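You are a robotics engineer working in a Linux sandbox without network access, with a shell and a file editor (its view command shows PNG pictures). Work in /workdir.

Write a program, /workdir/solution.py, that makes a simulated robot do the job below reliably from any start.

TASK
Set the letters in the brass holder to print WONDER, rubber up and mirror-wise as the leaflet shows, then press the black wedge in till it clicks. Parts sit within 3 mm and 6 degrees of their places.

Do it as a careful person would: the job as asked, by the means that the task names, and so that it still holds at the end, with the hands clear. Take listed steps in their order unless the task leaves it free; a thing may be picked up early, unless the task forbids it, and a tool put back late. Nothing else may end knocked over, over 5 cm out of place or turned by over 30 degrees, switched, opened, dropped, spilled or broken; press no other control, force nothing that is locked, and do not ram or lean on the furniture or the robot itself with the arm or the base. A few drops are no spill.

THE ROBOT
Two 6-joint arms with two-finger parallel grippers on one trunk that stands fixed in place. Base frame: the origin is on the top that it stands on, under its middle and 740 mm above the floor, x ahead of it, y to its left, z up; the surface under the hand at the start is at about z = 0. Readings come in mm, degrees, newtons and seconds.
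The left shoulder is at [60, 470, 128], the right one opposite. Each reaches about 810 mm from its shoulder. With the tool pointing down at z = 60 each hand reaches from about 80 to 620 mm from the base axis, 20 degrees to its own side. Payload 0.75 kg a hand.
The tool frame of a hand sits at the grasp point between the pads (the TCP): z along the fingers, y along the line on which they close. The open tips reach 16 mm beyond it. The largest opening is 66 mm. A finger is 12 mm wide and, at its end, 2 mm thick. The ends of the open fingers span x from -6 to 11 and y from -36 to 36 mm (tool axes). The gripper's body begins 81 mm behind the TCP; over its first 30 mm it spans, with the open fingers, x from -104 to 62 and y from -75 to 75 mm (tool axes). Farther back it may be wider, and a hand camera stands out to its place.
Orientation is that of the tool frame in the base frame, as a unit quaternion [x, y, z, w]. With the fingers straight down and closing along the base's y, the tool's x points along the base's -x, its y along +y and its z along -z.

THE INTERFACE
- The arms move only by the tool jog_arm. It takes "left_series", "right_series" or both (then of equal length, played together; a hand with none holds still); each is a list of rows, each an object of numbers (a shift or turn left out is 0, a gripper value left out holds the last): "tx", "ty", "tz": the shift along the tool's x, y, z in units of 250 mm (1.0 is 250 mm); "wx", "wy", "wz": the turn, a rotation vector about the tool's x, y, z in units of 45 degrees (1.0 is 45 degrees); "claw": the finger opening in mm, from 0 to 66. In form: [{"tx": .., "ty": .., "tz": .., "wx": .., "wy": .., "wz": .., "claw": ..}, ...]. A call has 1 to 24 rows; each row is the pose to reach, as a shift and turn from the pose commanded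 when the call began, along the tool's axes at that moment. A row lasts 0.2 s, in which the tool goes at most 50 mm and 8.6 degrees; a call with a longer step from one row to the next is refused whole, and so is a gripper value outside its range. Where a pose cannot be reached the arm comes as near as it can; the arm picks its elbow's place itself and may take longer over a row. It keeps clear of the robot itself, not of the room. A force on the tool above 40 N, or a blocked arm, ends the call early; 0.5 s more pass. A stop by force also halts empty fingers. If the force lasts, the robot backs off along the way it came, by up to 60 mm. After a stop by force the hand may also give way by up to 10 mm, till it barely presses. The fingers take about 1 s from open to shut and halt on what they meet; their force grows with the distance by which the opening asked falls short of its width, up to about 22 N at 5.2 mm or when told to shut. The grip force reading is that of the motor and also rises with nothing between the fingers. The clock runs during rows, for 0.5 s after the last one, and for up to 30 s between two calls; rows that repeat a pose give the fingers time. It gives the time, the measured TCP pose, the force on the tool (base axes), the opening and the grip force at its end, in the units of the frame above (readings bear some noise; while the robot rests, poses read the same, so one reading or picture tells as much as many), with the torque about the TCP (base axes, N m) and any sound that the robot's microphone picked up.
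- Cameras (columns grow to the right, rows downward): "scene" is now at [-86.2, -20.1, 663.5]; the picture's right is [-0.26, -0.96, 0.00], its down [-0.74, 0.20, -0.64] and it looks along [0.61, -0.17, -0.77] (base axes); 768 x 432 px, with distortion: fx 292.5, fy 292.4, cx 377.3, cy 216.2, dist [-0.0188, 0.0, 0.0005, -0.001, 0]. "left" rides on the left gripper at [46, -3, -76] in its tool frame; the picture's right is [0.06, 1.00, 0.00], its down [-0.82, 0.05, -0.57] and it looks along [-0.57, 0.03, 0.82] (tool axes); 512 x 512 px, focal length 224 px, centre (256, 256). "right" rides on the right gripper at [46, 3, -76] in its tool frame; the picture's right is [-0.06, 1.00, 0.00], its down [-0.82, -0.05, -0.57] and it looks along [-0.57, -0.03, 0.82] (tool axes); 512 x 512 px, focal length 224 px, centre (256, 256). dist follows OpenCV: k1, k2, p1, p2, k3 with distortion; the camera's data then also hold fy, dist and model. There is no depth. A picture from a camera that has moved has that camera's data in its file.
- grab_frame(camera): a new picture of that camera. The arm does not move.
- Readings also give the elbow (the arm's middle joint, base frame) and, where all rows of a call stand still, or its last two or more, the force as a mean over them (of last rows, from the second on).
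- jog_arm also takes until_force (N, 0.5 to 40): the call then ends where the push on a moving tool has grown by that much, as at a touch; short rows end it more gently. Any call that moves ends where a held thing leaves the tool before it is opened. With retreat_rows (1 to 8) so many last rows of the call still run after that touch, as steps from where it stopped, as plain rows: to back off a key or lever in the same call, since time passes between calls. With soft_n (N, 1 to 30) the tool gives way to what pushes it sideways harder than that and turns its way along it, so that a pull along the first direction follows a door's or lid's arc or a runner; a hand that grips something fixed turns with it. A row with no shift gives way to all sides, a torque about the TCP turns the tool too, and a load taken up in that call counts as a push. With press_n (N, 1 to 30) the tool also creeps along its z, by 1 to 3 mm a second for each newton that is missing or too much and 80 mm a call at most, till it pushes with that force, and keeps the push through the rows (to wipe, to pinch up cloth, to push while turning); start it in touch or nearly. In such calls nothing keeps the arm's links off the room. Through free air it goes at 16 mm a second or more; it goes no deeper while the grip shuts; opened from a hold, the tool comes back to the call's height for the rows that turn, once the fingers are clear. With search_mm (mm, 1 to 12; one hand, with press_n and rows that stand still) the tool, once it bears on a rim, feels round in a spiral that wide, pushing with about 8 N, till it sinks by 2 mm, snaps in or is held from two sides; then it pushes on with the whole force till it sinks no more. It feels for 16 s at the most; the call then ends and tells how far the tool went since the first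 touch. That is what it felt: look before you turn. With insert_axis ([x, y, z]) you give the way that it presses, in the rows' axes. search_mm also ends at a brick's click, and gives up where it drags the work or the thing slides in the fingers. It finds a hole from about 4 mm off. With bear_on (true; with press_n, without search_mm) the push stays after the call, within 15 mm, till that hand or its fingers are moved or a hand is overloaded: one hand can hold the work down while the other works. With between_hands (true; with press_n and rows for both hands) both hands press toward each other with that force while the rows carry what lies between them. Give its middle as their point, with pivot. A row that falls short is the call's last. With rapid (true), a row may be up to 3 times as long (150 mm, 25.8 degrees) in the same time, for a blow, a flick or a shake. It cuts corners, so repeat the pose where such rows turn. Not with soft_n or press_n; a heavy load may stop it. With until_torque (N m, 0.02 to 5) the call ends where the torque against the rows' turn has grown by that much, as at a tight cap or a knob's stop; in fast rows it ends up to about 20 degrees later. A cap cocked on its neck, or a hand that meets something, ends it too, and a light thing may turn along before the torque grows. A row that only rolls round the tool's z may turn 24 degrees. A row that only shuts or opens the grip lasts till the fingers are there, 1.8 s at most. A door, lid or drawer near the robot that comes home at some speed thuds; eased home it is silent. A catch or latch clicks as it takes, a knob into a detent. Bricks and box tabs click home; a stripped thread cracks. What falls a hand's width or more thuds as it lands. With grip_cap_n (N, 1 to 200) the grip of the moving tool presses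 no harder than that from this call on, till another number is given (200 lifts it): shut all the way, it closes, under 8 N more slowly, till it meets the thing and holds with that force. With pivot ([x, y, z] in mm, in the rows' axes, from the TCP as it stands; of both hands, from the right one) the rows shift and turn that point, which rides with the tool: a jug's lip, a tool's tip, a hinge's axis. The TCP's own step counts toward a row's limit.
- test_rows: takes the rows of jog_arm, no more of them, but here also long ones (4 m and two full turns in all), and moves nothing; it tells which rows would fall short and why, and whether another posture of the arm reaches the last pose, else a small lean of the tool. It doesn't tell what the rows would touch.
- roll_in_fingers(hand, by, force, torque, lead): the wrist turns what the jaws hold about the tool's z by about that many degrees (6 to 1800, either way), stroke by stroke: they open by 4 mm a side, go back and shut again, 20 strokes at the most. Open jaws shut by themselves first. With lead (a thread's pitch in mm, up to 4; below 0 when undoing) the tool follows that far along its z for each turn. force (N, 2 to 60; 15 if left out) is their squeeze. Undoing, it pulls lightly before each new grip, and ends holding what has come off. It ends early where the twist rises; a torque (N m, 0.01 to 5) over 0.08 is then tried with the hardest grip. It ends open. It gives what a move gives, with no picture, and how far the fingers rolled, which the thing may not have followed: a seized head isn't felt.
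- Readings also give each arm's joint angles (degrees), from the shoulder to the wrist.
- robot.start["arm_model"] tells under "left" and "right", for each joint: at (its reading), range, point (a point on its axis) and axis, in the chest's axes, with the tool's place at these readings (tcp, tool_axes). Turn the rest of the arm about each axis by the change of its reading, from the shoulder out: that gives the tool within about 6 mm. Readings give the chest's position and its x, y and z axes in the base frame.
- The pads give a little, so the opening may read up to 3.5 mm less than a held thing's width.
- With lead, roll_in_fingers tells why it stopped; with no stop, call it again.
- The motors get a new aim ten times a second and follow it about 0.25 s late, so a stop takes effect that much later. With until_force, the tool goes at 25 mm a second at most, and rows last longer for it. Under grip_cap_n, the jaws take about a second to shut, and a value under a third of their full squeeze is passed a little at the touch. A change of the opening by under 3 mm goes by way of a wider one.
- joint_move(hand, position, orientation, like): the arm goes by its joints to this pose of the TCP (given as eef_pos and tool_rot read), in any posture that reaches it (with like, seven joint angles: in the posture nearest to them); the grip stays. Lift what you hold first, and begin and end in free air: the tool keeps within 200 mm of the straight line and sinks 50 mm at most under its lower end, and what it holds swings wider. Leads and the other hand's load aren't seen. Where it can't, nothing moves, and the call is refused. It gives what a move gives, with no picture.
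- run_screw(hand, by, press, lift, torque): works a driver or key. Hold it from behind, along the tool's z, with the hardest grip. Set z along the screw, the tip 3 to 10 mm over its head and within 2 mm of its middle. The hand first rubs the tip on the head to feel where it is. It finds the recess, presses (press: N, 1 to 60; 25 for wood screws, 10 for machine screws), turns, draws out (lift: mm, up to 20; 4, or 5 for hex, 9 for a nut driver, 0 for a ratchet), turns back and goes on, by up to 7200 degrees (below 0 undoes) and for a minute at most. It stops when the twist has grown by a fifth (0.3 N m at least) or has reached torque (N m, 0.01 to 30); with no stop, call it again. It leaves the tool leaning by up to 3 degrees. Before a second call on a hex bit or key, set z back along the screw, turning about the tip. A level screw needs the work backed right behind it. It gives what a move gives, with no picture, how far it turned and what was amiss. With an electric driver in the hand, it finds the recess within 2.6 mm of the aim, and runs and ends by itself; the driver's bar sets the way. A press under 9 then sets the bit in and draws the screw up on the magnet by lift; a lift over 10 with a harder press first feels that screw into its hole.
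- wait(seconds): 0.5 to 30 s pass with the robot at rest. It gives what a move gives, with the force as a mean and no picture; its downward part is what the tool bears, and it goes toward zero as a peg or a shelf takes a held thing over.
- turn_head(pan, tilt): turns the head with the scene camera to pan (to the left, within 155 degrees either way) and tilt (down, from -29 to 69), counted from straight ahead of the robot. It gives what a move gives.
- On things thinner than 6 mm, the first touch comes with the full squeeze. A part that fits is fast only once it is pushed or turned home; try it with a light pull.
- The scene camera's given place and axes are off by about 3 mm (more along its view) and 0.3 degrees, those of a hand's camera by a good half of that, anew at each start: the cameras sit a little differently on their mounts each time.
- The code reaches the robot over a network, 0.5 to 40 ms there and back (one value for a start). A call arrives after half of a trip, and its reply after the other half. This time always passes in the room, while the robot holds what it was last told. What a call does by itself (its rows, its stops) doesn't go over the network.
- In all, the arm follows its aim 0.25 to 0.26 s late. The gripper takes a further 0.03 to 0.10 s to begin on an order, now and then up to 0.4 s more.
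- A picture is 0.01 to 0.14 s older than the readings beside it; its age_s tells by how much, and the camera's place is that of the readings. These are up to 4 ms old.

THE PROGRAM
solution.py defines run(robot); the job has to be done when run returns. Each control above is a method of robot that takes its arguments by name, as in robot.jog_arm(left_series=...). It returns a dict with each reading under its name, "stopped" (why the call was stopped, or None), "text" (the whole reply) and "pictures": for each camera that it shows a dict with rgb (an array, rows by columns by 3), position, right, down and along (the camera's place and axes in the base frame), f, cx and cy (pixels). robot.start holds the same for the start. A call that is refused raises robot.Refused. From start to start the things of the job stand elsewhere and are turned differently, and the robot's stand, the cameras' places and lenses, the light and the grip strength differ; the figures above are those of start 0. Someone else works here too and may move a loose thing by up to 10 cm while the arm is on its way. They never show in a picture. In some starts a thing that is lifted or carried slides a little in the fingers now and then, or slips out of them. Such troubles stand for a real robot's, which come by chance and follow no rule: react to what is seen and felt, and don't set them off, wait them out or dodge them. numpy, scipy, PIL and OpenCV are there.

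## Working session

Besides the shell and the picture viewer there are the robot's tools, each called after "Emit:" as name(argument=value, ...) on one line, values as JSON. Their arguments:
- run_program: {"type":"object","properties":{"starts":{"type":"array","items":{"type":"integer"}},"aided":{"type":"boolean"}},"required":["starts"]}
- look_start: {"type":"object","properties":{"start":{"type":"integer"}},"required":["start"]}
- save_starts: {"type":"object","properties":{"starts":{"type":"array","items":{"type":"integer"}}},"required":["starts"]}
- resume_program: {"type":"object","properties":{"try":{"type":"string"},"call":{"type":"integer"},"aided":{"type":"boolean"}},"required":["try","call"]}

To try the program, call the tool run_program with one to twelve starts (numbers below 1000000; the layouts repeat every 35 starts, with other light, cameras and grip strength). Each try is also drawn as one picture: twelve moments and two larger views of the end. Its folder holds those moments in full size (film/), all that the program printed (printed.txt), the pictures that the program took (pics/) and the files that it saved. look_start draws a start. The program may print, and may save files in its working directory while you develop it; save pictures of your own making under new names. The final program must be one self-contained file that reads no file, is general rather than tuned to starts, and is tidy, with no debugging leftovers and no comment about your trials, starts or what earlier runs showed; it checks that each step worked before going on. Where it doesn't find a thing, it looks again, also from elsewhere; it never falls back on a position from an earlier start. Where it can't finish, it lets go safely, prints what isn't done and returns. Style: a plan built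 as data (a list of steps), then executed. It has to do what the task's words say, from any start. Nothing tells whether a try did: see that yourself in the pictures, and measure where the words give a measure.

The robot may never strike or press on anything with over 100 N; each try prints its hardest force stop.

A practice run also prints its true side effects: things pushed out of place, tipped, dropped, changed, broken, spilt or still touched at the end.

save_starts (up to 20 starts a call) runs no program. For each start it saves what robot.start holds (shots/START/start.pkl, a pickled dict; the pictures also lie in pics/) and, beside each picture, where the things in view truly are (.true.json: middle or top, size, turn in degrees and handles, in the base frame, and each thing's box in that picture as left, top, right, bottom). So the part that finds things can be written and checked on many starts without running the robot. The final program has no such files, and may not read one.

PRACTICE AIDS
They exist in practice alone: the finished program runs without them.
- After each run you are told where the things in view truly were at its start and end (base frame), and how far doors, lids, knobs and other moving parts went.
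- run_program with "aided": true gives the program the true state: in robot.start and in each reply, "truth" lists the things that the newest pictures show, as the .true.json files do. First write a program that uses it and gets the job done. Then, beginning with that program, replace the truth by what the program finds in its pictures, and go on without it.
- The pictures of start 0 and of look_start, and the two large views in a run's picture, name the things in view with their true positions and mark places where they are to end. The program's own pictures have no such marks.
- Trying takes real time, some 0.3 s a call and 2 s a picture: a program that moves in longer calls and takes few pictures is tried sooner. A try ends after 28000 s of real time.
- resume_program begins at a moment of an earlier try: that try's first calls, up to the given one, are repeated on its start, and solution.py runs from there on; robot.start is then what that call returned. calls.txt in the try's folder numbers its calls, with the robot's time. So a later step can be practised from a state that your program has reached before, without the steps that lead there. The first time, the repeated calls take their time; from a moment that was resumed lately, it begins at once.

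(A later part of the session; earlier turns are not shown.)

```bash
cd /workdir && cat parts/p2* parts/p3*
```

```text
# ----------------------------------------------------------------------------------------- vision

RED, YELLOW, DARK, GREY = range(4)               # what sets a thing off; GREY: lighter or darker
CHANNELS = np.array([[1, -1.4, 0.4], [0, 1, -1], [-1 / 3] * 3, [1 / 3] * 3], np.float32)
TABLE, BLACK = 140, 72                           # the latter is darker than any shadow
BRASS = 0.42                                     # yellower than any wood
FAR = 1.5                                        # pixels by which an edge is missed altogether
FINGER_OUTLINE = np.array([[15.3, 19.3, -20], [8.17, 0.48, 18.24], [-1.29, -0.22, 16.34],
                           [-14.5, 3.45, -20]])
# Of the edge points: the share met, their count, those not on lines along x, and the mean miss.
Fit = namedtuple("Fit", "pose share count across miss")


class Solid:
    """Stacked rectangles (width, depth, z) of one colour; an open end adjoins another solid."""

    def __init__(self, channel, rings, bottom=True, top=True, seam=None, x=0.0):
        self.channel, self.seam = channel, seam
        self.corners = np.array([(x + sx * w / 2, sy * d / 2, z) for w, d, z in rings
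                                 for sx, sy in ((1, -1), (1, 1), (-1, 1), (-1, -1))])
        last = len(self.corners) - 4
        self.faces = [(r + i, r + (i + 1) % 4, r + 4 + (i + 1) % 4, r + 4 + i)
                      for r in range(0, last, 4) for i in range(4)]
        self.faces += [(3, 2, 1, 0)] * bottom + [tuple(range(last, last + 4))] * top
        a, b, c = (self.corners[[face[i] for face in self.faces]] for i in range(3))
        self.normals = np.cross(b - a, c - b)
        self.offsets = (self.normals * a).sum(1)

    def outline(self, eye):
        """The edges round the faces that an eye sees, running one way; if grey, also those between."""
        edges = {(face[i], face[(i + 1) % 4]) for i in range(4)
                 for face in itertools.compress(self.faces, self.normals @ eye > self.offsets)}
        return [(self.corners[i], self.corners[j], self.channel) for i, j in sorted(edges)
                if ((j, i) not in edges or self.channel == GREY and i < j)
                and not self.corners[i, 2] == self.corners[j, 2] == self.seam]


class Shape:
    def __init__(self, *solids):
        self.solids = solids
        self.corners = np.vstack([solid.corners for solid in solids])
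        self.middle = (self.corners.min(0) + self.corners.max(0)) / 2

    def outline(self, eye):
        return [edge for solid in self.solids for edge in solid.outline(eye)]

    def resting(self, rotation, x, y, z=0.0):
        """Its pose when it rests at height z, turned so, with its middle over x, y."""
        middle, lowest = carry(rotation, self.middle), carry(rotation, self.corners)[:, 2].min()
        return shift(x - middle[0], y - middle[1], z - lowest) @ rotation


class FilledHolder(Shape):
    """The holder and the rubber of its letters, with or without the ends of the row."""

    def __init__(self, count, slack, row_ends):
        length, self.row_ends = row_end(count) + CHANNEL_END, row_ends
        rings = [(length, DEPTH, FLOOR + z) for z in (WOOD_TOP, RUBBER_TOP)]
        rubber = Solid(RED, rings, x=slack + length / 2 - CHANNEL_END)
        super().__init__(*HOLDER.solids, *[rubber] * (count > 0))

    def outline(self, eye):
        """The holder's end faces mirror the table, so only their upper edges count."""
        return [(a, b, channel) for a, b, channel in super().outline(eye)
                if a[0] != b[0] or (self.row_ends if channel == RED else a[2] == b[2] == RIM)]


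class Fingers:
    """The outline of both fingers in the tool's frame."""
    middle = np.zeros(3)

    def __init__(self, opening):
        one = FINGER_OUTLINE + (0, opening / 2, 0)
        self.sides = one, one * (1, -1, 1)

    def outline(self, _eye):
        return [(a, b, DARK) for line in (self.sides[0], self.sides[1][::-1])
                for a, b in zip(line, line[1:])]


def stamp_shape(width):
    return Shape(Solid(YELLOW, [(width, DEPTH, 0), (width, DEPTH, WOOD_TOP)], top=False,
                       seam=WOOD_TOP),
                 Solid(RED, [(width, DEPTH, WOOD_TOP), (width, DEPTH, RUBBER_TOP)], bottom=False))


SHAPES = {letter: stamp_shape(WIDTH[letter]) for letter in GLYPHS}
TOPS = {letter: Shape(shape.solids[-1]) for letter, shape in SHAPES.items()}
WEDGE_RINGS = [(WEDGE_FOOT, DEPTH, 0), *((WIDTH[WEDGE], DEPTH, z) for z in (WEDGE_TAPER, WEDGE_TOP))]
SHAPES[WEDGE] = Shape(Solid(DARK, WEDGE_RINGS))
TOPS[WEDGE] = Shape(Solid(GREY, WEDGE_RINGS, seam=WEDGE_TAPER))      # for before other dark things
HOLDER = Shape(Solid(YELLOW, [(HOLDER_LENGTH, HOLDER_WIDTH, 1),
                              (HOLDER_LENGTH, HOLDER_WIDTH, RIM)]))


def remap(image, pixels):
    grid = np.float32(pixels).reshape(len(pixels), -1, 2)
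    values = cv2.remap(image, grid, None, cv2.INTER_LINEAR, borderMode=cv2.BORDER_REPLICATE)
    return values.reshape(pixels.shape[:-1] + image.shape[2:])


def likeness(a, b):
    a, b = a - a.mean(), b - b.mean()
    return float((a * b).sum() / (np.linalg.norm(a) * np.linalg.norm(b) + 1e-9))


def spread_of(place, tilt):
    """How far a guess at a resting piece may be off, about and along its own axes."""
    up = abs(place[2, :3])
    return np.r_[tilt + (6 - tilt) * up, 4 + up]


def weight_of(fit):
    return (FAR - fit.miss) * fit.count ** 0.2


def lying(name, point, rests):
    """The poses of a piece that rests in one of these ways at a point, turned anyhow."""
    return [SHAPES[name].resting(turn(z=yaw) @ rest, *point[:2])
            for rest in rests for yaw in range(0, 180 if abs(rest[2, 2]) > 0.5 else 360, 12)]


def camera_pose(picture):
    axes = np.array([picture["right"], picture["down"], picture["along"]]).T
    return pose(picture["position"], Rotation.from_matrix(axes).as_matrix())


class View:
    """A picture, balanced so that the table is a middle grey, and its camera's pose."""

    def __init__(self, picture, camera):
        self.camera = camera
        self.focal = np.array([picture["f"], picture.get("fy", picture["f"])])
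        self.centre = np.array([picture["cx"], picture["cy"]]) - 0.5
        rgb = np.float32(picture["rgb"])
        if "dist" in picture:
            lens = np.eye(3)
            lens[[0, 1], [0, 1]], lens[:2, 2] = self.focal, self.centre
            rgb = cv2.undistort(rgb, lens, np.array(picture["dist"], float))
        lit = rgb[::4, ::4].reshape(-1, 3)
        lit = lit[lit.min(1) > 0.55 * np.percentile(lit.min(1), 85)]
        tint = np.median(lit / lit.mean(1, keepdims=True), 0)
        self.rgb = np.float32(rgb * TABLE / (tint * np.median(lit.mean(1))))
        self.channels = self.rgb @ CHANNELS.T
        soft = cv2.GaussianBlur(self.channels, (0, 0), 0.8)
        self.grey = soft[..., GREY]
        self.redness = soft[..., RED] / (self.grey + 20)
        self.yellowness = soft[..., YELLOW] / (self.grey + 20)
        self.warmth = self.redness + 1.4 * self.yellowness
        darkness = 0.5 - self.grey / (2 * TABLE)
        self.tints = np.clip(np.dstack([self.redness, self.yellowness, darkness, darkness]), 0, 0.5)
        self.blind = np.ones(rgb.shape[:2], np.uint8)
        self.blind[5:-5, 5:-5] = 0

    def project(self, points):
        local = carry(inverse(self.camera), points)
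        return self.focal * local[..., :2] / np.maximum(local[..., 2:], 5) + self.centre

    def drop(self, pixels, z):
        """The points at height z that these pixels show."""
        flat = (np.asarray(pixels, float) - self.centre) / self.focal
        rays = np.concatenate([flat, np.ones_like(flat[..., :1])], -1) @ self.camera[:3, :3].T
        eye = self.camera[:3, 3]
        return eye + rays * (z - eye[2]) / np.minimum(rays[..., 2:], -1e-3)

    def cover(self, mask, points, margin=4):
        """Paint the outline of a convex thing into a mask."""
        hull = cv2.convexHull(np.int32(np.clip(self.project(points), -4000, 4000)))
        cv2.fillConvexPoly(mask, hull, 1)
        if margin:
            cv2.polylines(mask, [hull], True, 1, 2 * margin)
        return mask

    def hide_fingers(self, tool, opening):
        for side in Fingers(opening).sides:
            outer, tip, heel, inner = self.project(carry(tool, side))
            away = np.sign(outer[0] - tip[0]) * 600
            edge = np.int32([outer + (away, -70), outer, tip, heel, heel + 8 * (inner - heel),
                             outer + (away, 600)])
            cv2.fillPoly(self.blind, [edge], 1)
            cv2.polylines(self.blind, [edge], True, 1, 7)
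        self.blind[470:] = 1

    def hidden(self, pixels, blind=None):
        blind = self.blind if blind is None else blind
        pixels = np.int32(np.clip(pixels + 0.5, 0, np.array(blind.shape[::-1]) - 1))
        return blind[pixels[..., 1], pixels[..., 0]] > 0

    def sample(self, image, points):
        return remap(image, self.project(points))

    def edge_points(self, shape, place, blind, spacing=5):
        """Points along the outline in view: in the shape's frame, their direction and channel."""
        found = [np.zeros((0, 7))]
        for a, b, channel in shape.outline(carry(inverse(place), self.camera[:3, 3])):
            part = np.linspace(0, 1, 60)
            pixels = self.project(carry(place, a + np.outer(part, b - a)))
            run = np.r_[0, np.cumsum(np.minimum(np.hypot(*np.diff(pixels, axis=0).T), 30))]
            count = int((run[-1] - 4) / spacing)
            if count > 0:
                part = np.interp(2 + (np.arange(count) + 0.5) * (run[-1] - 4) / count, run, part)
                way = np.r_[(b - a) / np.linalg.norm(b - a), channel]
                found.append(np.c_[a + np.outer(part, b - a), np.tile(way, (count, 1))])
        found = np.vstack(found)
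        found = found[~self.hidden(self.project(carry(place, found[:, :3])), blind)]
        return found[:, :3], found[:, 3:6], np.int32(found[:, 6])

    def find_edges(self, place, points, ways, channels, reach, on_brass):
        """Seek each edge across its line, where its channel falls off toward the outside."""
        pixels = self.project(carry(place, points))
        along = self.project(carry(place, points + 0.1 * ways)) - pixels
        along /= np.linalg.norm(along, axis=1, keepdims=True) + 1e-9
        outward = along[:, ::-1] * (-1, 1)
        steps = np.arange(-reach - 2, reach + 2.01, 0.25)
        grid = (pixels[:, None, None] + steps[:, None, None] * outward[:, None, None]
                + np.arange(-2, 3)[:, None] * along[:, None, None])
        index = np.arange(len(points))
        profile = remap(self.channels, grid).mean(2)[index, :, channels]
        fall = -4 * gaussian_filter1d(profile, 2.4, axis=1, order=1)[:, 7:-7]
        either_way = (channels == GREY) | on_brass & (channels == YELLOW)
        fall[either_way] = abs(fall[either_way])
        steps, middle = steps[8:-8], fall[:, 1:-1]
        peaks = np.where((middle > fall[:, :-2]) & (middle >= fall[:, 2:]), middle, 0)
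        best = np.argmax(peaks * np.exp(-0.5 * (steps / reach) ** 2), 1)
        a, b, c = (fall[index, best + i] for i in range(3))
        offset = steps[best] + 0.125 * (a - c) / np.minimum(a - 2 * b + c, -1e-6)
        clear = peaks[index, best] > np.where(channels >= DARK, 7, 3)
        return pixels + np.where(clear, offset, 0)[:, None] * outward, outward, clear

    def fit(self, shape, guess, spread, reaches=(6, 4, 3, 2, 2), blind=None, on_brass=False):
        """Lay a shape's outline on the picture's edges.

        spread tells how far the guess may be off: turns about, then shifts along its own axes.
        """
        def moved(change):
            rotation = spin(change[:3])
            return guess @ pose(shape.middle + change[3:] - rotation @ shape.middle, rotation)

        change, firmness = np.zeros(6), np.diag(np.power(spread, -2.0))
        for reach in reaches:
            points, ways, channels = self.edge_points(shape, moved(change), blind)
            if len(points) < 4:
                return Fit(guess, 0.0, 0, 0, FAR)
            edges, outward, clear = self.find_edges(moved(change), points, ways, channels, reach,
                                                    on_brass)

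            def misses(change):
                return ((self.project(carry(moved(change), points)) - edges) * outward).sum(1)

            slopes = np.array([misses(change + 0.01 * step) - misses(change - 0.01 * step)
                               for step in np.eye(6)]).T / 0.02
            for scale in (reach / 2, reach / 3, reach / 4):
                miss = misses(change)
                weighed = slopes.T * clear / (1 + (miss / scale) ** 2) ** 2 / (0.2 * reach) ** 2
                change = change - np.linalg.solve(weighed @ slopes + firmness,
                                                  weighed @ miss + firmness @ change)
        miss = np.where(clear, np.minimum(abs(misses(change)), FAR), FAR)
        met = miss < 1.0
        return Fit(moved(change), met.mean(), met.sum(), met[abs(ways[:, 0]) < 0.5].sum(),
                   miss.mean())

    def contrasts(self, shape, places, blind, gap):
        """For poses round the middle one, how sharply a shape's colours lie inside its outline."""
        guess = places[len(places) // 2]
        points, ways, channels = self.edge_points(shape, guess, np.zeros_like(self.blind), 7)
        if not len(points):
            return np.zeros(len(places))
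        ends = np.einsum("nij,kpj->knpi", places[:, :3, :3], np.array([points, points + ways]))
        pixels, ahead = self.project(ends + places[:, None, :3, 3])
        outward = (ahead - pixels)[..., ::-1] * (-1, 1)
        outward *= gap / (np.linalg.norm(outward, axis=-1, keepdims=True) + 1e-9)
        seen = ~self.hidden(pixels, blind)
        step = remap(self.tints, pixels - outward) - remap(self.tints, pixels + outward)
        step = step[:, np.arange(len(points)), channels]
        step = np.where(channels == GREY, abs(step), step)
        return (step * seen).sum(1) / (seen.sum(1) + 0.15 * len(points))

    def best_outline(self, shape, places, blind=None, gap=2.5):
        """Of poses round the middle one, that which suits the picture best."""
        distance = np.linalg.norm(places[:, :3, 3] - places[len(places) // 2, :3, 3], axis=1)
        scores = self.contrasts(shape, places, blind, gap)
        return places[np.argmax((scores + 1e-6) * (400 - distance))]

    def blobs(self, mask, least):
        """The pixels of each connected patch of a mask."""
        count, labels, stats, _ = cv2.connectedComponentsWithStats(np.uint8(mask))
        return [np.argwhere(labels[y:y + h, x:x + w] == i)[:, ::-1] + (x, y)
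                for i, (x, y, w, h, area) in enumerate(stats) if i and area >= least]

    def cluttered(self):
        """The blind pixels, and those of dark things much larger than the wedge."""
        radius = self.focal[0] * 32 / self.camera[2, 3]
        core = cv2.distanceTransform(np.uint8(self.grey < BLACK + 9), cv2.DIST_L2, 5) > radius
        return self.blind | (cv2.distanceTransform(np.uint8(~core), cv2.DIST_L2, 5) < radius + 3)

    def things(self, where, least):
        """The patches of wood and rubber, and the small black patches beside them."""
        brass = cv2.erode(np.uint8(self.yellowness > 0.5), np.ones((3, 3)))
        where = where & (cv2.dilate(brass, np.ones((9, 9))) == 0)
        warm, taken = self.blobs(where & (self.warmth > 0.25), least), self.cluttered()
        for pixels in warm:
            self.cover(taken, self.drop(pixels, 0), 3)
        thin = np.ones((1 + 2 * int(self.focal[0] * 3 / self.camera[2, 3]),) * 2)
        black = np.uint8(where & (taken == 0) & (self.grey < BLACK))
        return warm, self.blobs(cv2.morphologyEx(black, cv2.MORPH_OPEN, thin), least)

    def ground(self):
        """The point of the table behind each pixel."""
        return self.drop(np.moveaxis(np.indices(self.grey.shape)[::-1], 0, -1), 0)

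    def shows(self, point, radius=0.0):
        """Whether what lies round a point is in the clear, and seen from steeply above."""
        ray = self.camera[:3, 3] - point
        around = point + radius * np.array([[1, 0, 0], [0, 1, 0], [-1, 0, 0], [0, -1, 0]])
        return np.hypot(*ray[:2]) < 1.1 * ray[2] and not self.hidden(self.project(around)).any()

    def face(self, place, width, z=GLYPH_TOP - 0.3):
        """The ink on a stamp's top, laid out like the glyphs."""
        ticks = (np.arange(14) - 6.5) / 16
        points = np.stack(np.broadcast_arrays(ticks * width, -ticks[:, None] * DEPTH, z), -1)
        return -self.sample(self.rgb, carry(place, points))[..., 0]

    def reads(self, letter, place):
        return likeness(self.face(place, WIDTH[letter]), GLYPHS[letter])

    def label(self, letter, place):
        """How much better index letters show on the y sides of a stamp than on its x sides."""
        eye, marks = carry(inverse(place), self.camera[:3, 3]), 0.0
        for axis, sign in ((1, 1), (0, -1)):
            half = (WIDTH[letter], DEPTH)[axis] / 2
            slant = (abs(eye[axis]) - half) / np.linalg.norm(eye)
            if slant > 0.15:
                points = np.zeros((15, 15, 3))
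                points[..., axis] = np.sign(eye[axis]) * half
                points[..., 1 - axis] = np.linspace(-5, 5, 15)
                points[..., 2] = np.linspace(9, 22, 15)[:, None]
                wood = self.sample(self.grey, carry(place, points))
                marks += sign * (wood.std(1).mean() / wood.mean() - 0.04)
        return marks

    def rubber_tops(self):
        """Guesses at the pose of each red top: (pose, extent along x, extent along y)."""
        red = cv2.morphologyEx(np.uint8(self.redness > 0.26), cv2.MORPH_CLOSE, np.ones((5, 5)))
        for pixels in self.blobs(red, 60):
            points = self.drop(pixels, RUBBER_TOP - 0.6)
            (x, y), (a, b), yaw = cv2.minAreaRect(np.float32(points[:, :2]))
            if 10 < min(a, b) and max(a, b) < 38 and self.hidden(pixels).mean() < 0.15:
                yield upright(x, y, yaw), a, b

    def read_stamp(self, top, a, b, tilt):
        """Which letter a red top shows: (letter, fit), or None."""
        guesses = []
        for quarter, letter in itertools.product(range(4), GLYPHS):
            if quarter < 2 or letter not in TWO_WAY:
                place, (along, across) = top @ turn(z=90 * quarter), ((a, b), (b, a))[quarter % 2]
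                misfit = abs(np.log(along / across * DEPTH / WIDTH[letter]))
                guesses.append((self.reads(letter, place) - misfit, letter, place))
        results = []
        for _, letter, place in sorted(guesses, key=lambda guess: -guess[0])[:4]:
            fit = self.fit(SHAPES[letter], place, spread_of(place, tilt), (4, 3, 2, 2))
            match = self.reads(letter, fit.pose)
            if match > 0.68 and fit.share > 0.55:
                hint = np.clip(self.label(letter, fit.pose), -0.05, 0.05) * (letter == "O")
                results.append((match + 0.2 * fit.share + hint, letter, fit))
        return max(results, key=lambda result: result[0])[1:] if results else None

    def make_out(self, shape, guesses, tilt, least):
        """The fit of a piece near one of these poses, if it meets the least share; else None."""
        blind, ticks, peaks = self.cluttered(), np.linspace(-13.5, 13.5, 19), []
        for guess in guesses:
            places = nudges(guess, ticks, ticks, [0])
            scores = self.contrasts(shape, places, blind, 2)
            best = scores == maximum_filter(scores.reshape(len(ticks), -1), 5).ravel()
            peaks += zip(scores[best], places[best])
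        fits = [self.fit(shape, place, spread_of(place, tilt), (4, 3, 2, 2), blind)
                for _, place in sorted(peaks, key=lambda peak: -peak[0])[:10]]
        fit = max(fits, key=weight_of)
        return fit if fit.share > least and fit.count > 6 else None
# ---------------------------------------------------------------------------------------- the arm

NEARLY = np.array([0.12, 0.7, 0.2, 0, 0, 0])


class Arm:
    """One arm.  Poses given to it are true ones; it allows for its joints' offsets and friction."""

    def __init__(self, robot, hand, sounds):
        self.robot, self.hand, self.sounds, self.reply = robot, hand, sounds, robot.start
        self.command = self.reading()
        self.mount = inverse(self.reading()) @ camera_pose(robot.start["pictures"][hand])
        self.mount_error = np.eye(4)
        self.offsets, self.doubt = np.zeros(6), np.eye(6) * 3.0 ** 2
        self.bias, self.adrift = np.zeros(6), True

    def value(self, name):
        return self.reply[f"{self.hand}_{name}"]

    def reading(self):
        return pose(self.value("eef_pos"), Rotation.from_quat(self.value("tool_rot")).as_matrix())

    def axes(self, tool):
        return forward(self.hand, joints_for(self.hand, tool)).axes

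    def to_true(self, tool, sign=1):
        return pose(tool[:3, 3], spin(sign * self.offsets @ self.axes(tool)) @ tool[:3, :3])

    def to_read(self, tool):
        near = self.to_true(tool, -1)
        return pose(tool[:3, 3], spin(-self.offsets @ self.axes(near)) @ tool[:3, :3])

    def tool(self):
        return self.to_true(self.reading())

    def learn(self, view, error, spread):
        """Refine the joints' offsets from the turn by which a view is off, and right the view."""
        axes = self.axes(view.reading).T
        self.doubt += np.eye(6) * 0.15 ** 2
        gain = self.doubt @ axes.T @ np.linalg.inv(axes @ self.doubt @ axes.T + spread)
        self.offsets = self.offsets + gain @ error
        self.doubt -= gain @ axes @ self.doubt
        before = view.tool
        self.place(view)
        return view.tool @ inverse(before)

    def tilt_doubt(self):
        axes = self.axes(self.reading()).T[:2]
        return max(0.5, np.sqrt(np.trace(axes @ self.doubt @ axes.T) / 2))

    def place(self, view):
        view.tool = self.to_true(view.reading)
        view.camera = view.tool @ self.mount_error @ self.mount

    def look(self):
        picture = self.robot.grab_frame(camera=self.hand)["pictures"][self.hand]
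        view = View(picture, np.eye(4))
        view.reading = camera_pose(picture) @ inverse(self.mount)
        self.place(view)
        view.hide_fingers(view.tool, self.value("grip_width"))
        return view

    def calibrate(self):
        """Find from the fingers' outline where the camera sits on the hand."""
        view, fingers = self.look(), Fingers(self.value("grip_width"))
        view.blind[:] = 0
        fits = [view.fit(fingers, view.tool @ shift(z=z), (0.05, 0.05, 0.05, 3, 3, 4),
                         (14, 10, 6, 6, 4, 3, 2, 2)) for z in (0, -3, 3)]
        fit = max(fits, key=lambda fit: fit.share)
        if fit.share > 0.7:
            self.mount_error = inverse(fit.pose) @ view.tool @ self.mount_error
        return fit.share > 0.7

    def rows(self, commands, claw=None):
        """The arguments that give commanded poses to the robot, one to a row."""
        rows = []
        for change in inverse(self.command) @ commands:
            numbers = np.r_[change[:3, 3] / 250, spin_of(change) / 45]
            rows.append(dict(zip(("tx", "ty", "tz", "wx", "wy", "wz"), map(float, numbers))))
            if claw is not None:
                rows[-1]["claw"] = float(claw)
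        return {f"{self.hand}_series": rows}

    def can_take(self, tool, margin=5):
        """Whether the robot lets the hand come this close to the arm's own foot or to the trunk."""
        for foot, radius in ((SHOULDER[self.hand], 190), (np.zeros(3), 90)):
            inward = (foot - carry(tool, [(0, 0, 0), (0, 0, -110)]))[:, :2]
            distance = np.linalg.norm(inward, axis=1)
            if distance.min() < radius:
                closer = shift(*margin * inward[0] / distance[0]) @ self.to_read(tool)
                return "no clear posture" not in self.robot.test_rows(**self.rows([closer]))["text"]
        return True

    def send(self, commands, claw=None, step=40):
        """Go through commanded poses in rows of at most this step; tells whether all were met."""
        stops = []
        for a, b in zip([self.command, *commands], commands):
            count = 1 + int(max(np.linalg.norm((b - a)[:3, 3]) / step, angle_between(a, b) / 7.6))
            stops += [between(a, b, (i + 1) / count) for i in range(count)]
        for batch in np.array_split(stops, -(-len(stops) // 22)):
            self.reply = self.robot.jog_arm(**self.rows(batch, claw))
            self.command = batch[-1]
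            self.sounds.append(str(self.reply.get("heard") or ""))
            if self.reply["stopped"]:
                self.command, self.adrift = self.reading(), True
                raise Trouble(self.reply["stopped"])
            if "out of reach" in self.reply["text"]:
                self.command, self.adrift = self.lead(self.joints(), 0), True
                return False
        return True

    def grip(self, opening):
        self.send([self.command] * 2, opening)

    def aim(self, goal, now):
        """The joint angles for a goal; a heavy joint that is nearly there stays where it is."""
        goal, free = self.to_read(goal), np.ones(6, bool)
        wanted, weight = joints_for(self.hand, goal), np.array([1, 1, 1, 0.7, 0.7, 2.0])
        for group in ([1], [0, 2]):
            free[group] = abs(wanted - now)[group] > NEARLY[group]
            wanted[~free] = now[~free]
            chain = forward(self.hand, wanted)
            levers = np.radians(np.cross(chain.axes, chain.tool[:3, 3] - chain.points))
            miss = np.r_[goal[:3, 3] - chain.tool[:3, 3], spin_of(goal @ inverse(chain.tool))]
            wanted[free] += np.linalg.lstsq((np.c_[levers, chain.axes][free] * weight).T,
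                                            miss * weight, rcond=None)[0]
        return wanted, np.sign(wanted - now) * (abs(wanted - now) > 0.1)

    def lead(self, joints, ways):
        """The command that takes the joints to these angles against their friction."""
        points = forward(self.hand, joints).points - SHOULDER[self.hand]
        elbow, wrist = points[[2, 4]] @ spin((0, 0, joints[0]))[:, 0]
        load = (0.8 * elbow + 1.5 * wrist) / 1000
        sag = np.array([0, -1.22 * load, -0.42, 0, 0, 0])
        friction = np.array([0.14, 1.02 * load, 0.43, 0.18, 0.15, 0.22])
        return forward(self.hand, joints + sag + ways * friction + self.bias).tool

    def joints(self):
        return joints_for(self.hand, self.reading())

    def glide(self, goal, *before):
        """Go to a goal through free air, and note how far the joints stay behind."""
        wanted, ways = self.aim(goal, self.joints())
        commands = [self.lead(*self.aim(tool, self.joints())) for tool in before]
        commands += [self.lead(wanted, ways)] * 2 + [self.lead(wanted, 0)]
        if self.send(commands, step=12):
            self.bias += 0.5 * np.clip(wanted - self.joints(), -0.6, 0.6) * (1, 0, 1, 1, 1, 1)

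    def settle(self, goal, within, tries):
        """Glide to a goal again and again till the tool is there; gives the distance left."""
        for _ in range(tries):
            off = inverse(goal) @ self.tool()
            if max(np.linalg.norm(off[:3, 3]), *abs(spin_of(off)) / (1.2, 1.2, 0.6)) < within:
                break
            self.glide(goal)
        return np.linalg.norm((goal - self.tool())[:3, 3])

    def push(self, *goals):
        """Go slowly through goals that may lie beyond what the tool meets."""
        commands, now = [], self.joints()
        for goal in goals:
            now, ways = self.aim(goal, now)
            commands.append(self.lead(now, ways))
        self.send(commands, step=2)

    def follow(self, tools, claw=None):
        """Sweep through poses that lie close together."""
        self.bias[:] = 0
        commands = [self.lead(joints_for(self.hand, self.to_read(tool)), 0) for tool in tools]
        if not self.send(commands, claw):
            raise Trouble(f"the {self.hand} arm falls short")
        if self.adrift:                          # at first, or after a call cut short, the command is unknown
            self.reply = self.robot.joint_move(
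                hand=self.hand, position=self.command[:3, 3].tolist(),
                orientation=Rotation.from_matrix(self.command[:3, :3]).as_quat().tolist(),
                like=self.value("joint angles"))
            self.adrift = False
```

```bash
cd /workdir && cat parts/p4*
```

```text
# --------------------------------------------------------------------------------------- the room

BODY = np.array([[[-30, -75, -112], [30, 75, -81]], [[-106, -23, -135], [-30, 23, -81]],
                 [[30, -10, -90], [62, 10, -66]], [[-32, -32, -220], [32, 32, -112]]], float)
BODY += np.array([[-8], [8]])                    # boxes round the hand, with a margin
FIXED = np.array([(10, 0, z, 28) for z in range(0, 480, 30)]        # balls round the head's post
                 + [(*shoulder[:2], z, 62) for shoulder in SHOULDER.values() for z in (40, 110)]
                 + [(*shoulder[:2] + 82 * spin((0, 0, angle))[:2, 0], 3, 18)
                    for shoulder in SHOULDER.values() for angle in range(0, 360, 15)])
RIM_BALLS = np.array([(x, y, RIM - 5, 5) for x in range(-72, 73, 6) for y in (-15, 15)]
                     + [(x, y, RIM - 5, 5) for x in (-72, 72) for y in (-8, 0, 8)], float)
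RASTER = np.array([(x, y, 16) for x in (90, 200, 310, 420) for y in range(-520, 200, 130)
                   if x > 200 or y > -300]       # places to search: a grid, and round the arm's foot
                  + [SHOULDER["right"] + spin((0, 0, angle)) @ (145, 0, -112)
                     for angle in (-35, 5, 45, 85)])
LEAFLET_LEAN, LONGEST_SPAN = np.radians(36), 594.0
FINGERTIP = np.array([3.0, 0.0, 17.0])
FINGER_EDGES = np.array([[-6.2, 0.0, 4.0], [10.7, 0.0, 4.0]])       # level with the letters' tops
RESTS = (np.eye(4), turn(y=90), turn(x=90), turn(x=180))             # upright, then tumbled
NEAR_HOLDER = np.array([(x, y, z) for x in range(-104, 105, 2) for y in range(-50, 51, 2)
                        for z in ((30, 51) if abs(x) < 80 and abs(y) < 22 else (10,))])
SET_BALLS = np.array(list(itertools.product((-1, 1), (-6, 6), (17, GLYPH_TOP - 5))))
GRASPS = sorted((abs(pitch) / 12 + abs(along) / 2 + abs(skew) * 0.6, pitch, along, skew)
                for pitch in (0, 12, -12, 24, -24, 34, -36, -48)
                for along in (0, 4, -4) for skew in (0, 15, -15, 30, -30))
TRAVEL_HEIGHT, LOOK_HEIGHT, LAST_LOOK = 100.0, 75.0, 26.0    # the last two: over a grasp
WIDE = 56.0                                      # the opening that goes round a piece in any pose
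DETOUR = 5.0                                     # the cost of putting a piece down on the way
Setting = namedtuple("Setting", "cost facing entry end")     # entry and end: along the holder


def finger_boxes(opening):
    one = np.array([[[-4, 0, 6], [10, 5, 18]], [[-7, 0, -6], [13, 12, 6]],
                    [[-15, 0, -30], [16, 24, -6]], [[-20, 0, -81], [20, 40, -30]]], float)
    one[..., 1] += opening / 2
    return np.concatenate([one, np.sort(one * (1, -1, 1), axis=1)])


def to_wrist(hand, tool):
    return tool[:3, 3] - HAND_LENGTH * tool[:3, 2] - SHOULDER[hand]


def within_reach(hand, tool):
    """A pose drawn in toward the shoulder as far as the arm needs it."""
    wrist = to_wrist(hand, tool)
    part = np.sqrt((LONGEST_SPAN - 4) ** 2 - wrist[2] ** 2) / np.hypot(*wrist[:2])
    return shift(*wrist[:2] * min(part - 1, 0)) @ tool


def raised(hand, tool, height):
    """A pose higher up: back along the tool, but plumb among the things where the arm has room."""
    cramped = apart(tool, pose(SHOULDER[hand])) < 160
    plumb = 0 if cramped else np.clip(60 - tool[2, 3], 0, height)
    return shift(z=plumb) @ tool @ shift(z=(height - plumb) / tool[2, 2])


def lifted(hand, tool, height):
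    return within_reach(hand, raised(hand, tool, height))


def to_polar(hand, tool):
    """A pose as bearing and distance from the shoulder, height, heading and lean."""
    x, y, z = tool[:3, 3] - SHOULDER[hand]
    joints = joints_for(hand, tool)
    heading = np.degrees(np.arctan2(-tool[0, 1], tool[1, 1]))
    heading = joints[0] - joints[5] + wrap(heading - joints[0] + joints[5])
    lean = spin_of(inverse(turn(z=heading) @ DOWN) @ tool)
    return np.r_[np.degrees(np.arctan2(y, x)), np.hypot(x, y), z, heading, lean]


def sweep(hand, stops):
    """The poses of a sweep round the shoulder through polar stops."""
    tools = []
    for a, b in zip(stops, stops[1:]):
        length = np.linalg.norm((np.radians(b[0] - a[0]) * max(a[1], b[1]), *(b - a)[1:3]))
        count = 1 + int(max(length / 30, np.linalg.norm((b - a)[3:]) / 7))
        for bearing, distance, z, heading, *lean in np.linspace(a, b, count + 1)[1:]:
            position = SHOULDER[hand] + spin((0, 0, bearing)) @ (distance, 0, z)
            tools.append(pose(position) @ turn(z=heading) @ DOWN @ turn(*lean))
    return tools


def sweeps(hand, start, goal):
    """Ways from one pose to another: the direct one, then ways over the open middle."""
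    ends = to_polar(hand, start), to_polar(hand, goal)
    yield sweep(hand, ends)
    for z, turning in itertools.product((5, 100), (0, 1)):
        hubs = []
        for bearing, _, _, heading, *_ in ends:
            inward = np.clip(bearing, *sorted(-SIDE[hand] * np.array([20, 60])))
            hubs.append(np.r_[inward, 330, z, heading + turning * (inward - bearing), 0, 0, 0])
        yield sweep(hand, (ends[0], *hubs, ends[1]))


def pitch_of(tool):
    """How far a tool is turned from straight down about the line on which its fingers close."""
    return np.degrees(np.arctan2(tool[2, 0], -tool[2, 2]))


def grasp_width(name, hold):
    return np.ptp(SHAPES[name].corners @ hold[:3, 1])


def holds(name, piece):
    """The ways to take a piece from above, as (effort, the tool's pose in the piece's frame)."""
    corners = carry(piece, SHAPES[name].corners)
    x, y, _ = carry(piece, SHAPES[name].middle)
    z = corners[:, 2].min() + np.clip(np.ptp(corners[:, 2]) - 6, 11, 22)
    for effort, pitch, along, skew in GRASPS:
        for axis, side in itertools.product(np.argsort(abs(piece[2, :3]))[:2], (90, -90)):
            heading = np.degrees(np.arctan2(piece[1, axis], piece[0, axis])) + side + skew
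            tip = upright(x, y, heading, z) @ shift(x=along) @ turn(y=pitch) @ DOWN @ shift(z=6)
            yield effort, inverse(piece) @ tip @ pose(-FINGERTIP)


def gripped(name, hold, opening):
    """A hold after the fingers have centred the piece and, if they have shut so far, squared it."""
    middle, piece = SHAPES[name].middle, inverse(hold)
    square = turned(piece, righting(piece, axis=1), middle)
    if opening < grasp_width(name, inverse(square)) + 0.5:
        piece = square
    return inverse(shift(y=-carry(piece, middle)[1]) @ piece)


class Room:
    """What is known of the things on the table."""

    def __init__(self, arms):
        self.arms = arms
        self.wall, self.leaflet = -590.0, upright(430, -200, 0)
        self.holder = None
        self.row = []            # the pieces that are set
        self.slack = 0.0         # how far they stand from the holder's plain end
        self.pieces = {}         # the poses of the loose ones that have been told apart
        self.touched = set()     # the pieces that may have tumbled
        self.stopovers = []      # the pieces that have been put down on the way
        self.failed = []         # the hands and tool poses that did not get at a piece
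        self.spots = []          # where something small has been seen
        self.shades = []         # a raster over the table, what the head sees worst coming first

    def on_table(self, points):
        """Whether points lie in the part of the table that belongs to this job."""
        x, y = points[..., 0], points[..., 1]
        behind_arm = (x < 150) & (y < -510)
        return ((carry(inverse(self.leaflet), points)[..., 0] < -4) & (np.hypot(x, y) > 56)
                & (x > -40) & (y > self.wall + 8) & (y < 235) & ~behind_arm)

    def in_holder(self, point, margin=0.0):
        if self.holder is None:
            return False
        x, y, _ = abs(carry(inverse(self.holder), point))
        return bool(x < HOLDER_LENGTH / 2 + margin and y < HOLDER_WIDTH / 2 + margin)

    def seat(self, name):
        return self.holder @ shift(slot(name) + self.slack, 0, FLOOR)

    def middle(self, name):
        return carry(self.pieces[name], SHAPES[name].middle)

    def map_bounds(self, view):
        """Find the dark foot of the side wall and the bright foot of the leaflet."""
        ys = np.arange(-700.0, -540.0)
        floor = np.stack(np.broadcast_arrays(np.arange(200.0, 460, 5)[:, None], ys, 0), -1)
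        profile = np.median(view.sample(view.grey, floor), 0)
        self.wall = ys[np.argmax(gaussian_filter1d(profile, 14) - gaussian_filter1d(profile, 3))]
        places = nudges(upright(0, -200, 0), range(360, 620, 3), [0], range(-12, 13))
        line = np.array([(x, y, 0, 1) for y in range(-150, 151, 10) for x in (-5, 5)])
        grey = view.sample(view.grey, np.einsum("nij,pj->npi", places[:, :3], line))
        step = np.minimum(grey[:, 1::2] - grey[:, ::2], 50).mean(1)
        self.leaflet = places[np.argmax(step - 0.05 * places[:, 0, 3])]

    def map_holder(self, view, table):
        """Find the holder, but not which way round it lies; tells whether it was found."""
        fits = []
        for pixels in view.blobs(table & (view.yellowness > BRASS), 80):
            (x, y), (a, b), yaw = cv2.minAreaRect(np.float32(view.drop(pixels, 15)[:, :2]))
            if max(a, b) > 80:
                places = nudges(upright(x, y, yaw + 90 * (b > a)), range(-40, 41, 4),
                                range(-9, 10, 3), range(-8, 9, 2))
                guess = view.best_outline(HOLDER, places)
                fits.append(view.fit(HOLDER, guess, (0.1, 0.1, 4, 6, 6, 0.5), (3, 2, 2)))
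        fit = max(fits, key=lambda fit: fit.count, default=None)
        if fit is None or fit.share < 0.4:
            return False
        if self.holder is None:
            self.holder = upright(*fit.pose[:2, 3], yaw_of(fit.pose))
        swing = wrap(yaw_of(fit.pose) - yaw_of(self.holder), 180)
        if apart(fit.pose, self.holder) > 12 or abs(swing) > 8:
            self.holder = upright(*fit.pose[:2, 3], yaw_of(self.holder) + swing)
        return True

    def survey(self, view):
        """Take stock from the head's picture; tells whether the holder is in it."""
        self.map_bounds(view)
        table = self.on_table(view.ground()) & (view.blind == 0)
        found = self.map_holder(view, table)
        for pixels in itertools.chain(*view.things(table & ~self.holder_mask(view), 12)):
            points = view.drop(pixels, 16)
            if np.ptp(points, axis=0).max() < 70:
                self.spots = self.spots_beyond(points.mean(0), 12) + [points.mean(0)]
        around = np.array(list(itertools.product(range(-60, 61, 10), range(-60, 61, 10), [0])))
        light = view.sample(view.grey, RASTER[:, None] + around).mean(1)
        self.shades = list(filter(self.on_table, RASTER[np.argsort(light)]))
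        return found

    def holder_mask(self, view):
        """The pixels that may show the holder and the row in it."""
        mask = np.zeros_like(view.blind)
        if self.holder is not None:
            margin = int(10 * view.focal[0] / np.linalg.norm((view.camera - self.holder)[:3, 3]))
            view.cover(mask, carry(self.holder, HOLDER.corners), margin)
            for name in self.row:
                view.cover(mask, carry(self.seat(name), SHAPES[name].corners), margin)
        return mask > 0

    def legibility(self, view, holder, blind):
        """How well the letters of the row read if the holder lies so; fair if none is in view."""
        matches = []
        for letter in self.row[:LETTERS]:
            seat = holder @ inverse(self.holder) @ self.seat(letter)
            if not view.hidden(view.project(carry(seat, TOPS[letter].corners)), blind).any():
                matches.append(view.reads(letter, seat))
        return np.mean(matches or 0.6)

    def read(self, view, tilt):
        """The loose stamps that stand in a hand's picture, as (letter, fit), the nearest first."""
        found = []
        for top, a, b in view.rubber_tops():
            point = carry(top, (0, 0, RUBBER_TOP))
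            if self.on_table(point) and not self.in_holder(point) and view.shows(point):
                found.append(view.read_stamp(top, a, b, tilt))
        return sorted((stamp for stamp in found if stamp and stamp[0] not in self.row),
                      key=lambda stamp: apart(stamp[1].pose, view.camera))

    def notice(self, view, tilt):
        """Note what a hand's picture shows, and strike out what has gone.

        Gives the patches of wood that are no standing stamp.
        """
        seen, known = {}, np.uint8(self.holder_mask(view))
        for letter, fit in self.read(view, tilt):
            seen[letter] = fit.pose
            view.cover(known, carry(fit.pose, SHAPES[letter].corners))
        warm, dark = view.things(self.on_table(view.ground()) & (known == 0) & (view.blind == 0), 90)
        warm = [view.drop(pixels, 14).mean(0) for pixels in warm]
        spots = list(warm)
        wedge = self.spot_wedge(view, [view.drop(pixels, 16).mean(0) for pixels in dark], tilt)
        if wedge is not None:
            seen[WEDGE] = wedge
            spots.append(carry(wedge, SHAPES[WEDGE].middle))
        self.spots = [spot for spot in self.spots if not view.shows(spot, 20)]
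        self.spots += [spot for spot in spots if view.shows(spot, 20)]
        for name in list(self.pieces):
            point = self.middle(name)
            if view.shows(point, 20) and all(np.linalg.norm(point - spot) > 24 for spot in spots):
                self.forget(name)
        for name, place in seen.items():
            self.note(name, place)
        return warm

    def spot_wedge(self, view, spots, tilt):
        """The pose of the loose wedge where it was before, or at one of these dark spots."""
        known = WEDGE in self.pieces and view.shows(self.middle(WEDGE), 16)
        rests, least, fits = RESTS[:1], 0.7, []
        if WEDGE in self.touched:
            rests, least = RESTS, 0.6
            fits += [view.make_out(SHAPES[WEDGE], [self.pieces[WEDGE]], tilt, 0.7)] if known else []
        for spot in spots * (WEDGE not in self.row and not any(fits)):
            if view.shows(spot, 16):
                found = [view.make_out(SHAPES[WEDGE], lying(WEDGE, spot, [rest]), tilt, least)
                         for rest in rests]
                fits += found if any(found) else [
                    view.make_out(TOPS[WEDGE], lying(WEDGE, spot, rests[:1]), tilt, 0.8)]
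        if known and not any(fits):
            fits.append(view.make_out(TOPS[WEDGE], [self.pieces[WEDGE]], tilt, 0.55))
        core = 0.7 * SHAPES[WEDGE].corners + 0.3 * SHAPES[WEDGE].middle
        fits = [fit for fit in fits
                if fit and view.sample(view.warmth, carry(fit.pose, core)).mean() < 0.15]
        return max(fits, key=weight_of).pose if fits else None

    def traces(self, view, name):
        """For each point near the holder, how much of a stray piece a picture shows there."""
        row, tops, known = np.zeros_like(view.blind), np.zeros_like(view.blind), view.cluttered()
        for letter in self.row:
            view.cover(row, carry(self.seat(letter), SHAPES[letter].corners))
            view.cover(tops, carry(self.seat(letter), TOPS[letter].corners), 0)
        for other, place in self.pieces.items():
            view.cover(known, carry(place, SHAPES[other].corners))
        scale = view.focal[0] / np.linalg.norm((view.camera - self.holder)[:3, 3])
        stroke = np.ones((1 + 2 * int(3 * scale),) * 2)
        if name == WEDGE:
            black = (view.grey < BLACK + 15) & (view.warmth < 0.15)
            odd = cv2.morphologyEx(np.uint8(black), cv2.MORPH_OPEN, stroke)
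        else:
            warm = (view.warmth > 0.3) & (view.redness > 0.05) & (view.yellowness < BRASS)
            wood = cv2.morphologyEx(np.uint8(warm & (view.redness < 0.2)), cv2.MORPH_OPEN, stroke)
            odd = cv2.morphologyEx(np.uint8(warm), cv2.MORPH_CLOSE, stroke)
            odd = odd * np.where(row > tops * wood, 0.3, 1)
        odd = cv2.GaussianBlur(np.float32(odd * (known == 0)), (0, 0), 6 * scale)
        x, _, z = NEAR_HOLDER.T
        borne = (z < FLOOR + GLYPH_TOP) | (x < row_end(len(self.row)) + self.slack + 6)
        return borne * view.sample(odd, carry(self.holder, NEAR_HOLDER))

    def note(self, name, place):
        point = carry(place, SHAPES[name].middle)
        rotation = turn(*righting(place)) @ pose(rotation=place[:3, :3])
        self.pieces[name] = SHAPES[name].resting(rotation, *point[:2])

    def spots_beyond(self, point, distance):
        return [spot for spot in self.spots if np.hypot(*(spot - point)[:2]) > distance]

    def strangers(self):
        """The spots at which no known piece stands."""
        return [spot for spot in self.spots if not self.in_holder(spot, 6) and all(
            np.hypot(*(spot - self.middle(name))[:2]) > 26 for name in self.pieces)]

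    def lose(self, name):
        """Count a piece among the unknown things again; it may have tumbled."""
        if name in self.pieces:
            point = self.middle(name)
            self.forget(name)
            self.spots.append(point)
        self.touched.add(name)

    def forget(self, name):
        self.spots = self.spots_beyond(self.middle(name), 20)
        del self.pieces[name]

    def balls(self, without=None, holder=True):
        """Balls (x, y, z, radius) round all that stands about."""
        balls = [FIXED] + [[(*spot, 16)] for spot in self.strangers()]
        balls += [[(*self.middle(name), 16)] for name in self.pieces if name != without]
        if holder and self.holder is not None:
            balls.append(np.c_[carry(self.holder, RIM_BALLS[:, :3]), RIM_BALLS[:, 3]])
            for name in self.row:
                centres = carry(self.seat(name), SET_BALLS * (WIDTH[name] / 2 - 5, 1, 1))
                balls.append(np.c_[centres, np.full(len(centres), 5)])
        return np.vstack(balls)

    def clearance(self, hand, tool, opening, balls):
        """How many mm a pose is from touching something or from the arm's limits."""
        joints = joints_for(hand, tool)
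        limits = (LONGEST_SPAN - np.linalg.norm(to_wrist(hand, tool)), joints[4] - 14,
                  3 * np.min((joints - JOINT_RANGE[0], JOINT_RANGE[1] - joints)) - 24)
        crook = SHOULDER[hand][1] + 300 * np.prod(np.sin(np.radians(joints[:2])))
        boxes = np.concatenate([BODY, finger_boxes(opening)])
        local = carry(inverse(tool), balls[:, :3])[:, None]
        outside = np.maximum(np.maximum(boxes[:, 0] - local, local - boxes[:, 1]), 0)
        loose = (np.linalg.norm(outside, axis=-1) - balls[:, 3:]).min()
        corners = carry(tool, boxes[:, np.indices((2, 2, 2)).reshape(3, 8).T, range(3)])
        _, y, z = corners.reshape(-1, 3).T
        behind = carry(inverse(self.leaflet), corners)[..., 0].ravel()
        leaflet = z * np.sin(LEAFLET_LEAN) - behind * np.cos(LEAFLET_LEAN)
        other_job = np.minimum(np.maximum(235 - y, z - 60), np.maximum(275 - y, z - 145))
        return min(*limits, crook - self.wall - 42, loose, z.min(), y.min() - self.wall - 4,
                   leaflet.min(), other_job.min())

    def strain(self, hand, tools, opening, balls, leeway=4):
        """What it costs to bring the tool to these poses; infinite where it does not fit."""
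        least = np.inf
        for tool in tools:
            least = min(least, self.clearance(hand, tool, opening, balls))
            if least < -leeway:
                return np.inf
        if not all(self.arms[hand].can_take(tool, min(5, 10 - leeway)) for tool in tools):
            return np.inf
        return max(0, 12 - least) / 8 + max(0, -least) * 2 + 0.5 * (hand == "left")

    def ways(self, hand, goal, opening):
        """The ways to a goal that touch nothing, as (how much roomier they could be, poses)."""
        start, above = (lifted(hand, tool, max(0, TRAVEL_HEIGHT - tool[2, 3]))
                        for tool in (self.arms[hand].tool(), goal))
        balls = self.balls()
        enough = min(12, *(self.clearance(hand, tool, opening, balls) for tool in (start, above)))
        for tools in sweeps(hand, start, above):
            least = min(self.clearance(hand, tool, opening, balls) for tool in tools)
            if least > min(enough, 0) - 12:
                yield enough - least, [start, *tools, goal]

    def route(self, hand, goal, opening):
        """The poses of the first way to a goal that is roomy, or else of the roomiest."""
        ways = []
        for lack, tools in self.ways(hand, goal, opening):
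            ways.append((lack + 100 * (not all(map(self.arms[hand].can_take, tools[1:-1]))), tools))
            if ways[-1][0] < 2:
                break
        if not ways:
            raise Trouble(f"the {hand} arm has no clear way")
        return min(ways, key=lambda way: way[0])[1]

    def viewpoint(self, arm, point, distance, headings=range(0, 360, 30), suits=None):
        """A hand and a pose from which its camera has a point in the clear part of its picture.

        suits, if given, tells which directions from the point to the camera will do.
        """
        balls, options, least, best = self.balls(), [], np.inf, None
        for hand, heading, pitch, aside in itertools.product(SIDE, headings, (0, 18, -18, -34),
                                                             (0, 60, -60)):
            tool = (pose(point) @ turn(z=heading) @ turn(y=pitch) @ DOWN
                    @ shift(0.09 * distance - 46, aside, 76 - distance))
            rolling = abs(joints_for(hand, tool)[5] - arm.joints()[5]) / 150
            effort = abs(pitch) / 12 + abs(aside) / 40 + (rolling if hand == arm.hand else 3)
            if not suits or suits(direction(point, tool @ self.arms[hand].mount)):
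                options.append((effort, hand, tool))
        for effort, hand, tool in sorted(options, key=lambda option: option[0]):
            cost = effort + (self.strain(hand, [tool], 60, balls) if effort < least else 0)
            if cost < least and any(self.ways(hand, tool, 60)):
                least, best = cost, (hand, tool)
        return best

    def table_strain(self, hand, name, piece, hold, leeway=4):
        tools = [piece @ hold, *(lifted(hand, piece @ hold, z) for z in (LAST_LOOK, LOOK_HEIGHT))]
        return self.strain(hand, tools, grasp_width(name, hold) + 13, self.balls(name), leeway)

    def setting(self, hand, name, hold, leeway=0):
        """The best way to set a piece that is held so, if there is one.

        Where the plain end is hard to get at, the row stays short of it until later pieces push it.
        """
        if (abs(hold[1, 1]) < 0.99 or hold[2, 2] > -0.75
                or carry(hold, FINGERTIP)[2] < RIM - FLOOR + 1.5):
            return None
        balls, best = self.balls(without=name, holder=False), Setting(np.inf, None, 0, 0)
        most = min(most_slack(name), self.slack if self.row else np.inf)
        for slack, half in itertools.product(np.unique(np.minimum(range(0, 100, 15), most)),
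                                             range(1 + (name in TWO_WAY))):
            end = slot(name) + slack
            entry = slot(name) + GAP + (self.slack if self.row else slack)
            cost, facing = slack / 25, turn(z=180 * half)
            if name == WEDGE:                    # its fingers should pass beside the last letter
                entry = end = slot(name) + self.slack / 2
                cost += 2 * max(0, -5.5 - carry(facing @ hold, FINGER_EDGES)[:, 0].min())
            if cost < best.cost:
                tools = [self.holder @ shift(x, 0, FLOOR + z) @ facing @ hold
                         for x, z in ((end, 0), (entry, 0), (entry, 36))]
                tools.append(lifted(hand, tools[0], 55))
                stretch = max(np.linalg.norm(to_wrist(hand, tool)) for tool in tools[:2]) - 545
                cost += max(0, stretch) / 10 + self.strain(hand, tools, DEPTH + 10, balls, leeway)
                if cost < best.cost:
                    best = Setting(cost, facing, entry, end)
        return best if best.cost < np.inf else None

    def free_places(self, name):
        """Roomy places on the table, the handiest first."""
        balls = self.balls(without=name)
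        places = np.array([(x, y, 16) for x in range(110, 450, 30) for y in range(-390, 160, 30)
                           if np.hypot(x - 60, abs(y) - 470) > 225])
        room = (np.linalg.norm(places[:, None] - balls[:, :3], axis=-1) - balls[:, 3]).min(1)
        room = np.minimum(room, -carry(inverse(self.leaflet), places)[:, 0] - 30)
        cost = np.linalg.norm(places - (280, -100, 16), axis=1) - 4 * np.minimum(room, 65)
        return places[np.argsort(cost)][room[np.argsort(cost)] > 28]

    def best_setters(self, name):
        """The few hands and holds that take and set a piece most easily, as (cost, hand, hold)."""
        ways, least = [], np.inf
        for effort, hold in itertools.takewhile(lambda way: 2 * way[0] < least + 2.5,
                                                holds(name, np.eye(4))):
            for hand in SIDE:
                if setting := self.setting(hand, name, hold):
                    ways.append((2 * effort + setting.cost, hand, hold))
                    least = min(least, ways[-1][0])
        return sorted((way for way in ways if way[0] < least + 2.5), key=lambda way: way[0])

    def stopover(self, hand, name, hold, piece):
        """A pose on the table from which a piece that is held so is nearer to being set."""
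        rests = [piece @ turn(*hold[:3, 1] * angle) for angle in (0, 90, -90)]
        rests = [pose(rotation=spin(righting(rest)) @ rest[:3, :3]) for rest in rests]
        rest = min(rests, key=lambda rest: lean_of(rest) + 1000 * (abs(pitch_of(rest @ hold)) > 64))
        pitch = pitch_of(rest @ hold)            # what the wrist can't turn, the piece tips back
        rest = rest @ turn(*hold[:3, 1] * (np.clip(pitch, -52, 38) - pitch))
        z = max(0, 7 - carry(SHAPES[name].resting(rest, 0, 0) @ hold, FINGERTIP)[2])
        setters, least, best = self.best_setters(name) if lean_of(rest) < 45 else [], np.inf, None
        for x, y, _ in self.free_places(name):
            for yaw in range(0, 360, 30):
                goal = SHAPES[name].resting(turn(z=yaw) @ rest, x, y, z)
                if (cost := self.table_strain(hand, name, goal, hold)) < least:
                    flat = turned(goal, righting(goal), (0, 0, 0))
                    onward = (way[0] - setters[0][0] + self.table_strain(way[1], name, flat, way[2])
                              for way in setters)
                    cost += min(*onward, 4 * DETOUR) if setters else 0
                    if cost < least:
                        least, best = cost, goal
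            if least < 1.6:
                break
        return best

    def bad_luck(self, hand, tool):
        """What it costs to try a grasp that is much like those that have failed."""
        return 2 * DETOUR * sum(hand == other and apart(tool, failed) < 20
                                and angle_between(tool, failed) < 19 for other, failed in self.failed)

    def best_grab(self, name, point):
        """A hand, a stand-in for the piece's pose and a hold, to close on whatever is at a point."""
        balls, least, best = self.balls(), np.inf, None
        for higher, hand in itertools.product((0, 3), SIDE):
            piece = upright(*point[:2], yaw_of(self.holder), point[2] - 20 + higher)
            for effort, hold in itertools.takewhile(lambda way: way[0] < least, holds(name, piece)):
                tool = piece @ hold
                cost = effort + higher / 2 + self.bad_luck(hand, tool)
                if cost < least and all(self.clearance(hand, tool, opening, balls) > 2
                                        for opening in (14, 35)):
                    above = lifted(hand, tool, LOOK_HEIGHT)
                    cost += self.strain(hand, [tool, lifted(hand, tool, 20), above], WIDE, balls, 0)
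                    if cost < least and any(self.ways(hand, above, WIDE)):
                        least, best = cost, (hand, piece, hold)
        return best

    def best_pick(self, name, piece):
        """The cheapest hand and hold to pick a piece up with, and whether they can set it."""
        least, best, setters = np.inf, None, self.best_setters(name)
        detour = DETOUR * (1 + self.stopovers.count(name)) + (setters[0][0] if setters else 0)
        for effort, hold in itertools.takewhile(lambda way: way[0] < least, holds(name, piece)):
            for hand in SIDE:
                cost = effort + self.bad_luck(hand, piece @ hold)
                if cost < least and (cost := cost + self.table_strain(hand, name, piece, hold)) < least:
                    onward = detour * (1 if lean_of(piece) < 45 else 2 - self.rights(piece, hold))
                    setting = lean_of(piece) < 45 and self.setting(hand, name, hold)
                    direct = bool(setting) and effort + setting.cost < onward
                    cost += effort + setting.cost if direct else onward
                    above = lifted(hand, piece @ hold, LOOK_HEIGHT)
                    if cost < least and any(self.ways(hand, above, grasp_width(name, hold) + 13)):
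                        least, best = cost, (hand, hold, direct)
        return best

    @staticmethod
    def rights(piece, hold):
        """Whether a quarter turn of the wrist brings a tumbled piece nearer to standing."""
        rests = (piece @ turn(*hold[:3, 1] * angle) for angle in (90, -90))
        return any(lean_of(rest) < lean_of(piece) - 45 and abs(pitch_of(rest @ hold)) < 57
                   for rest in rests)
```

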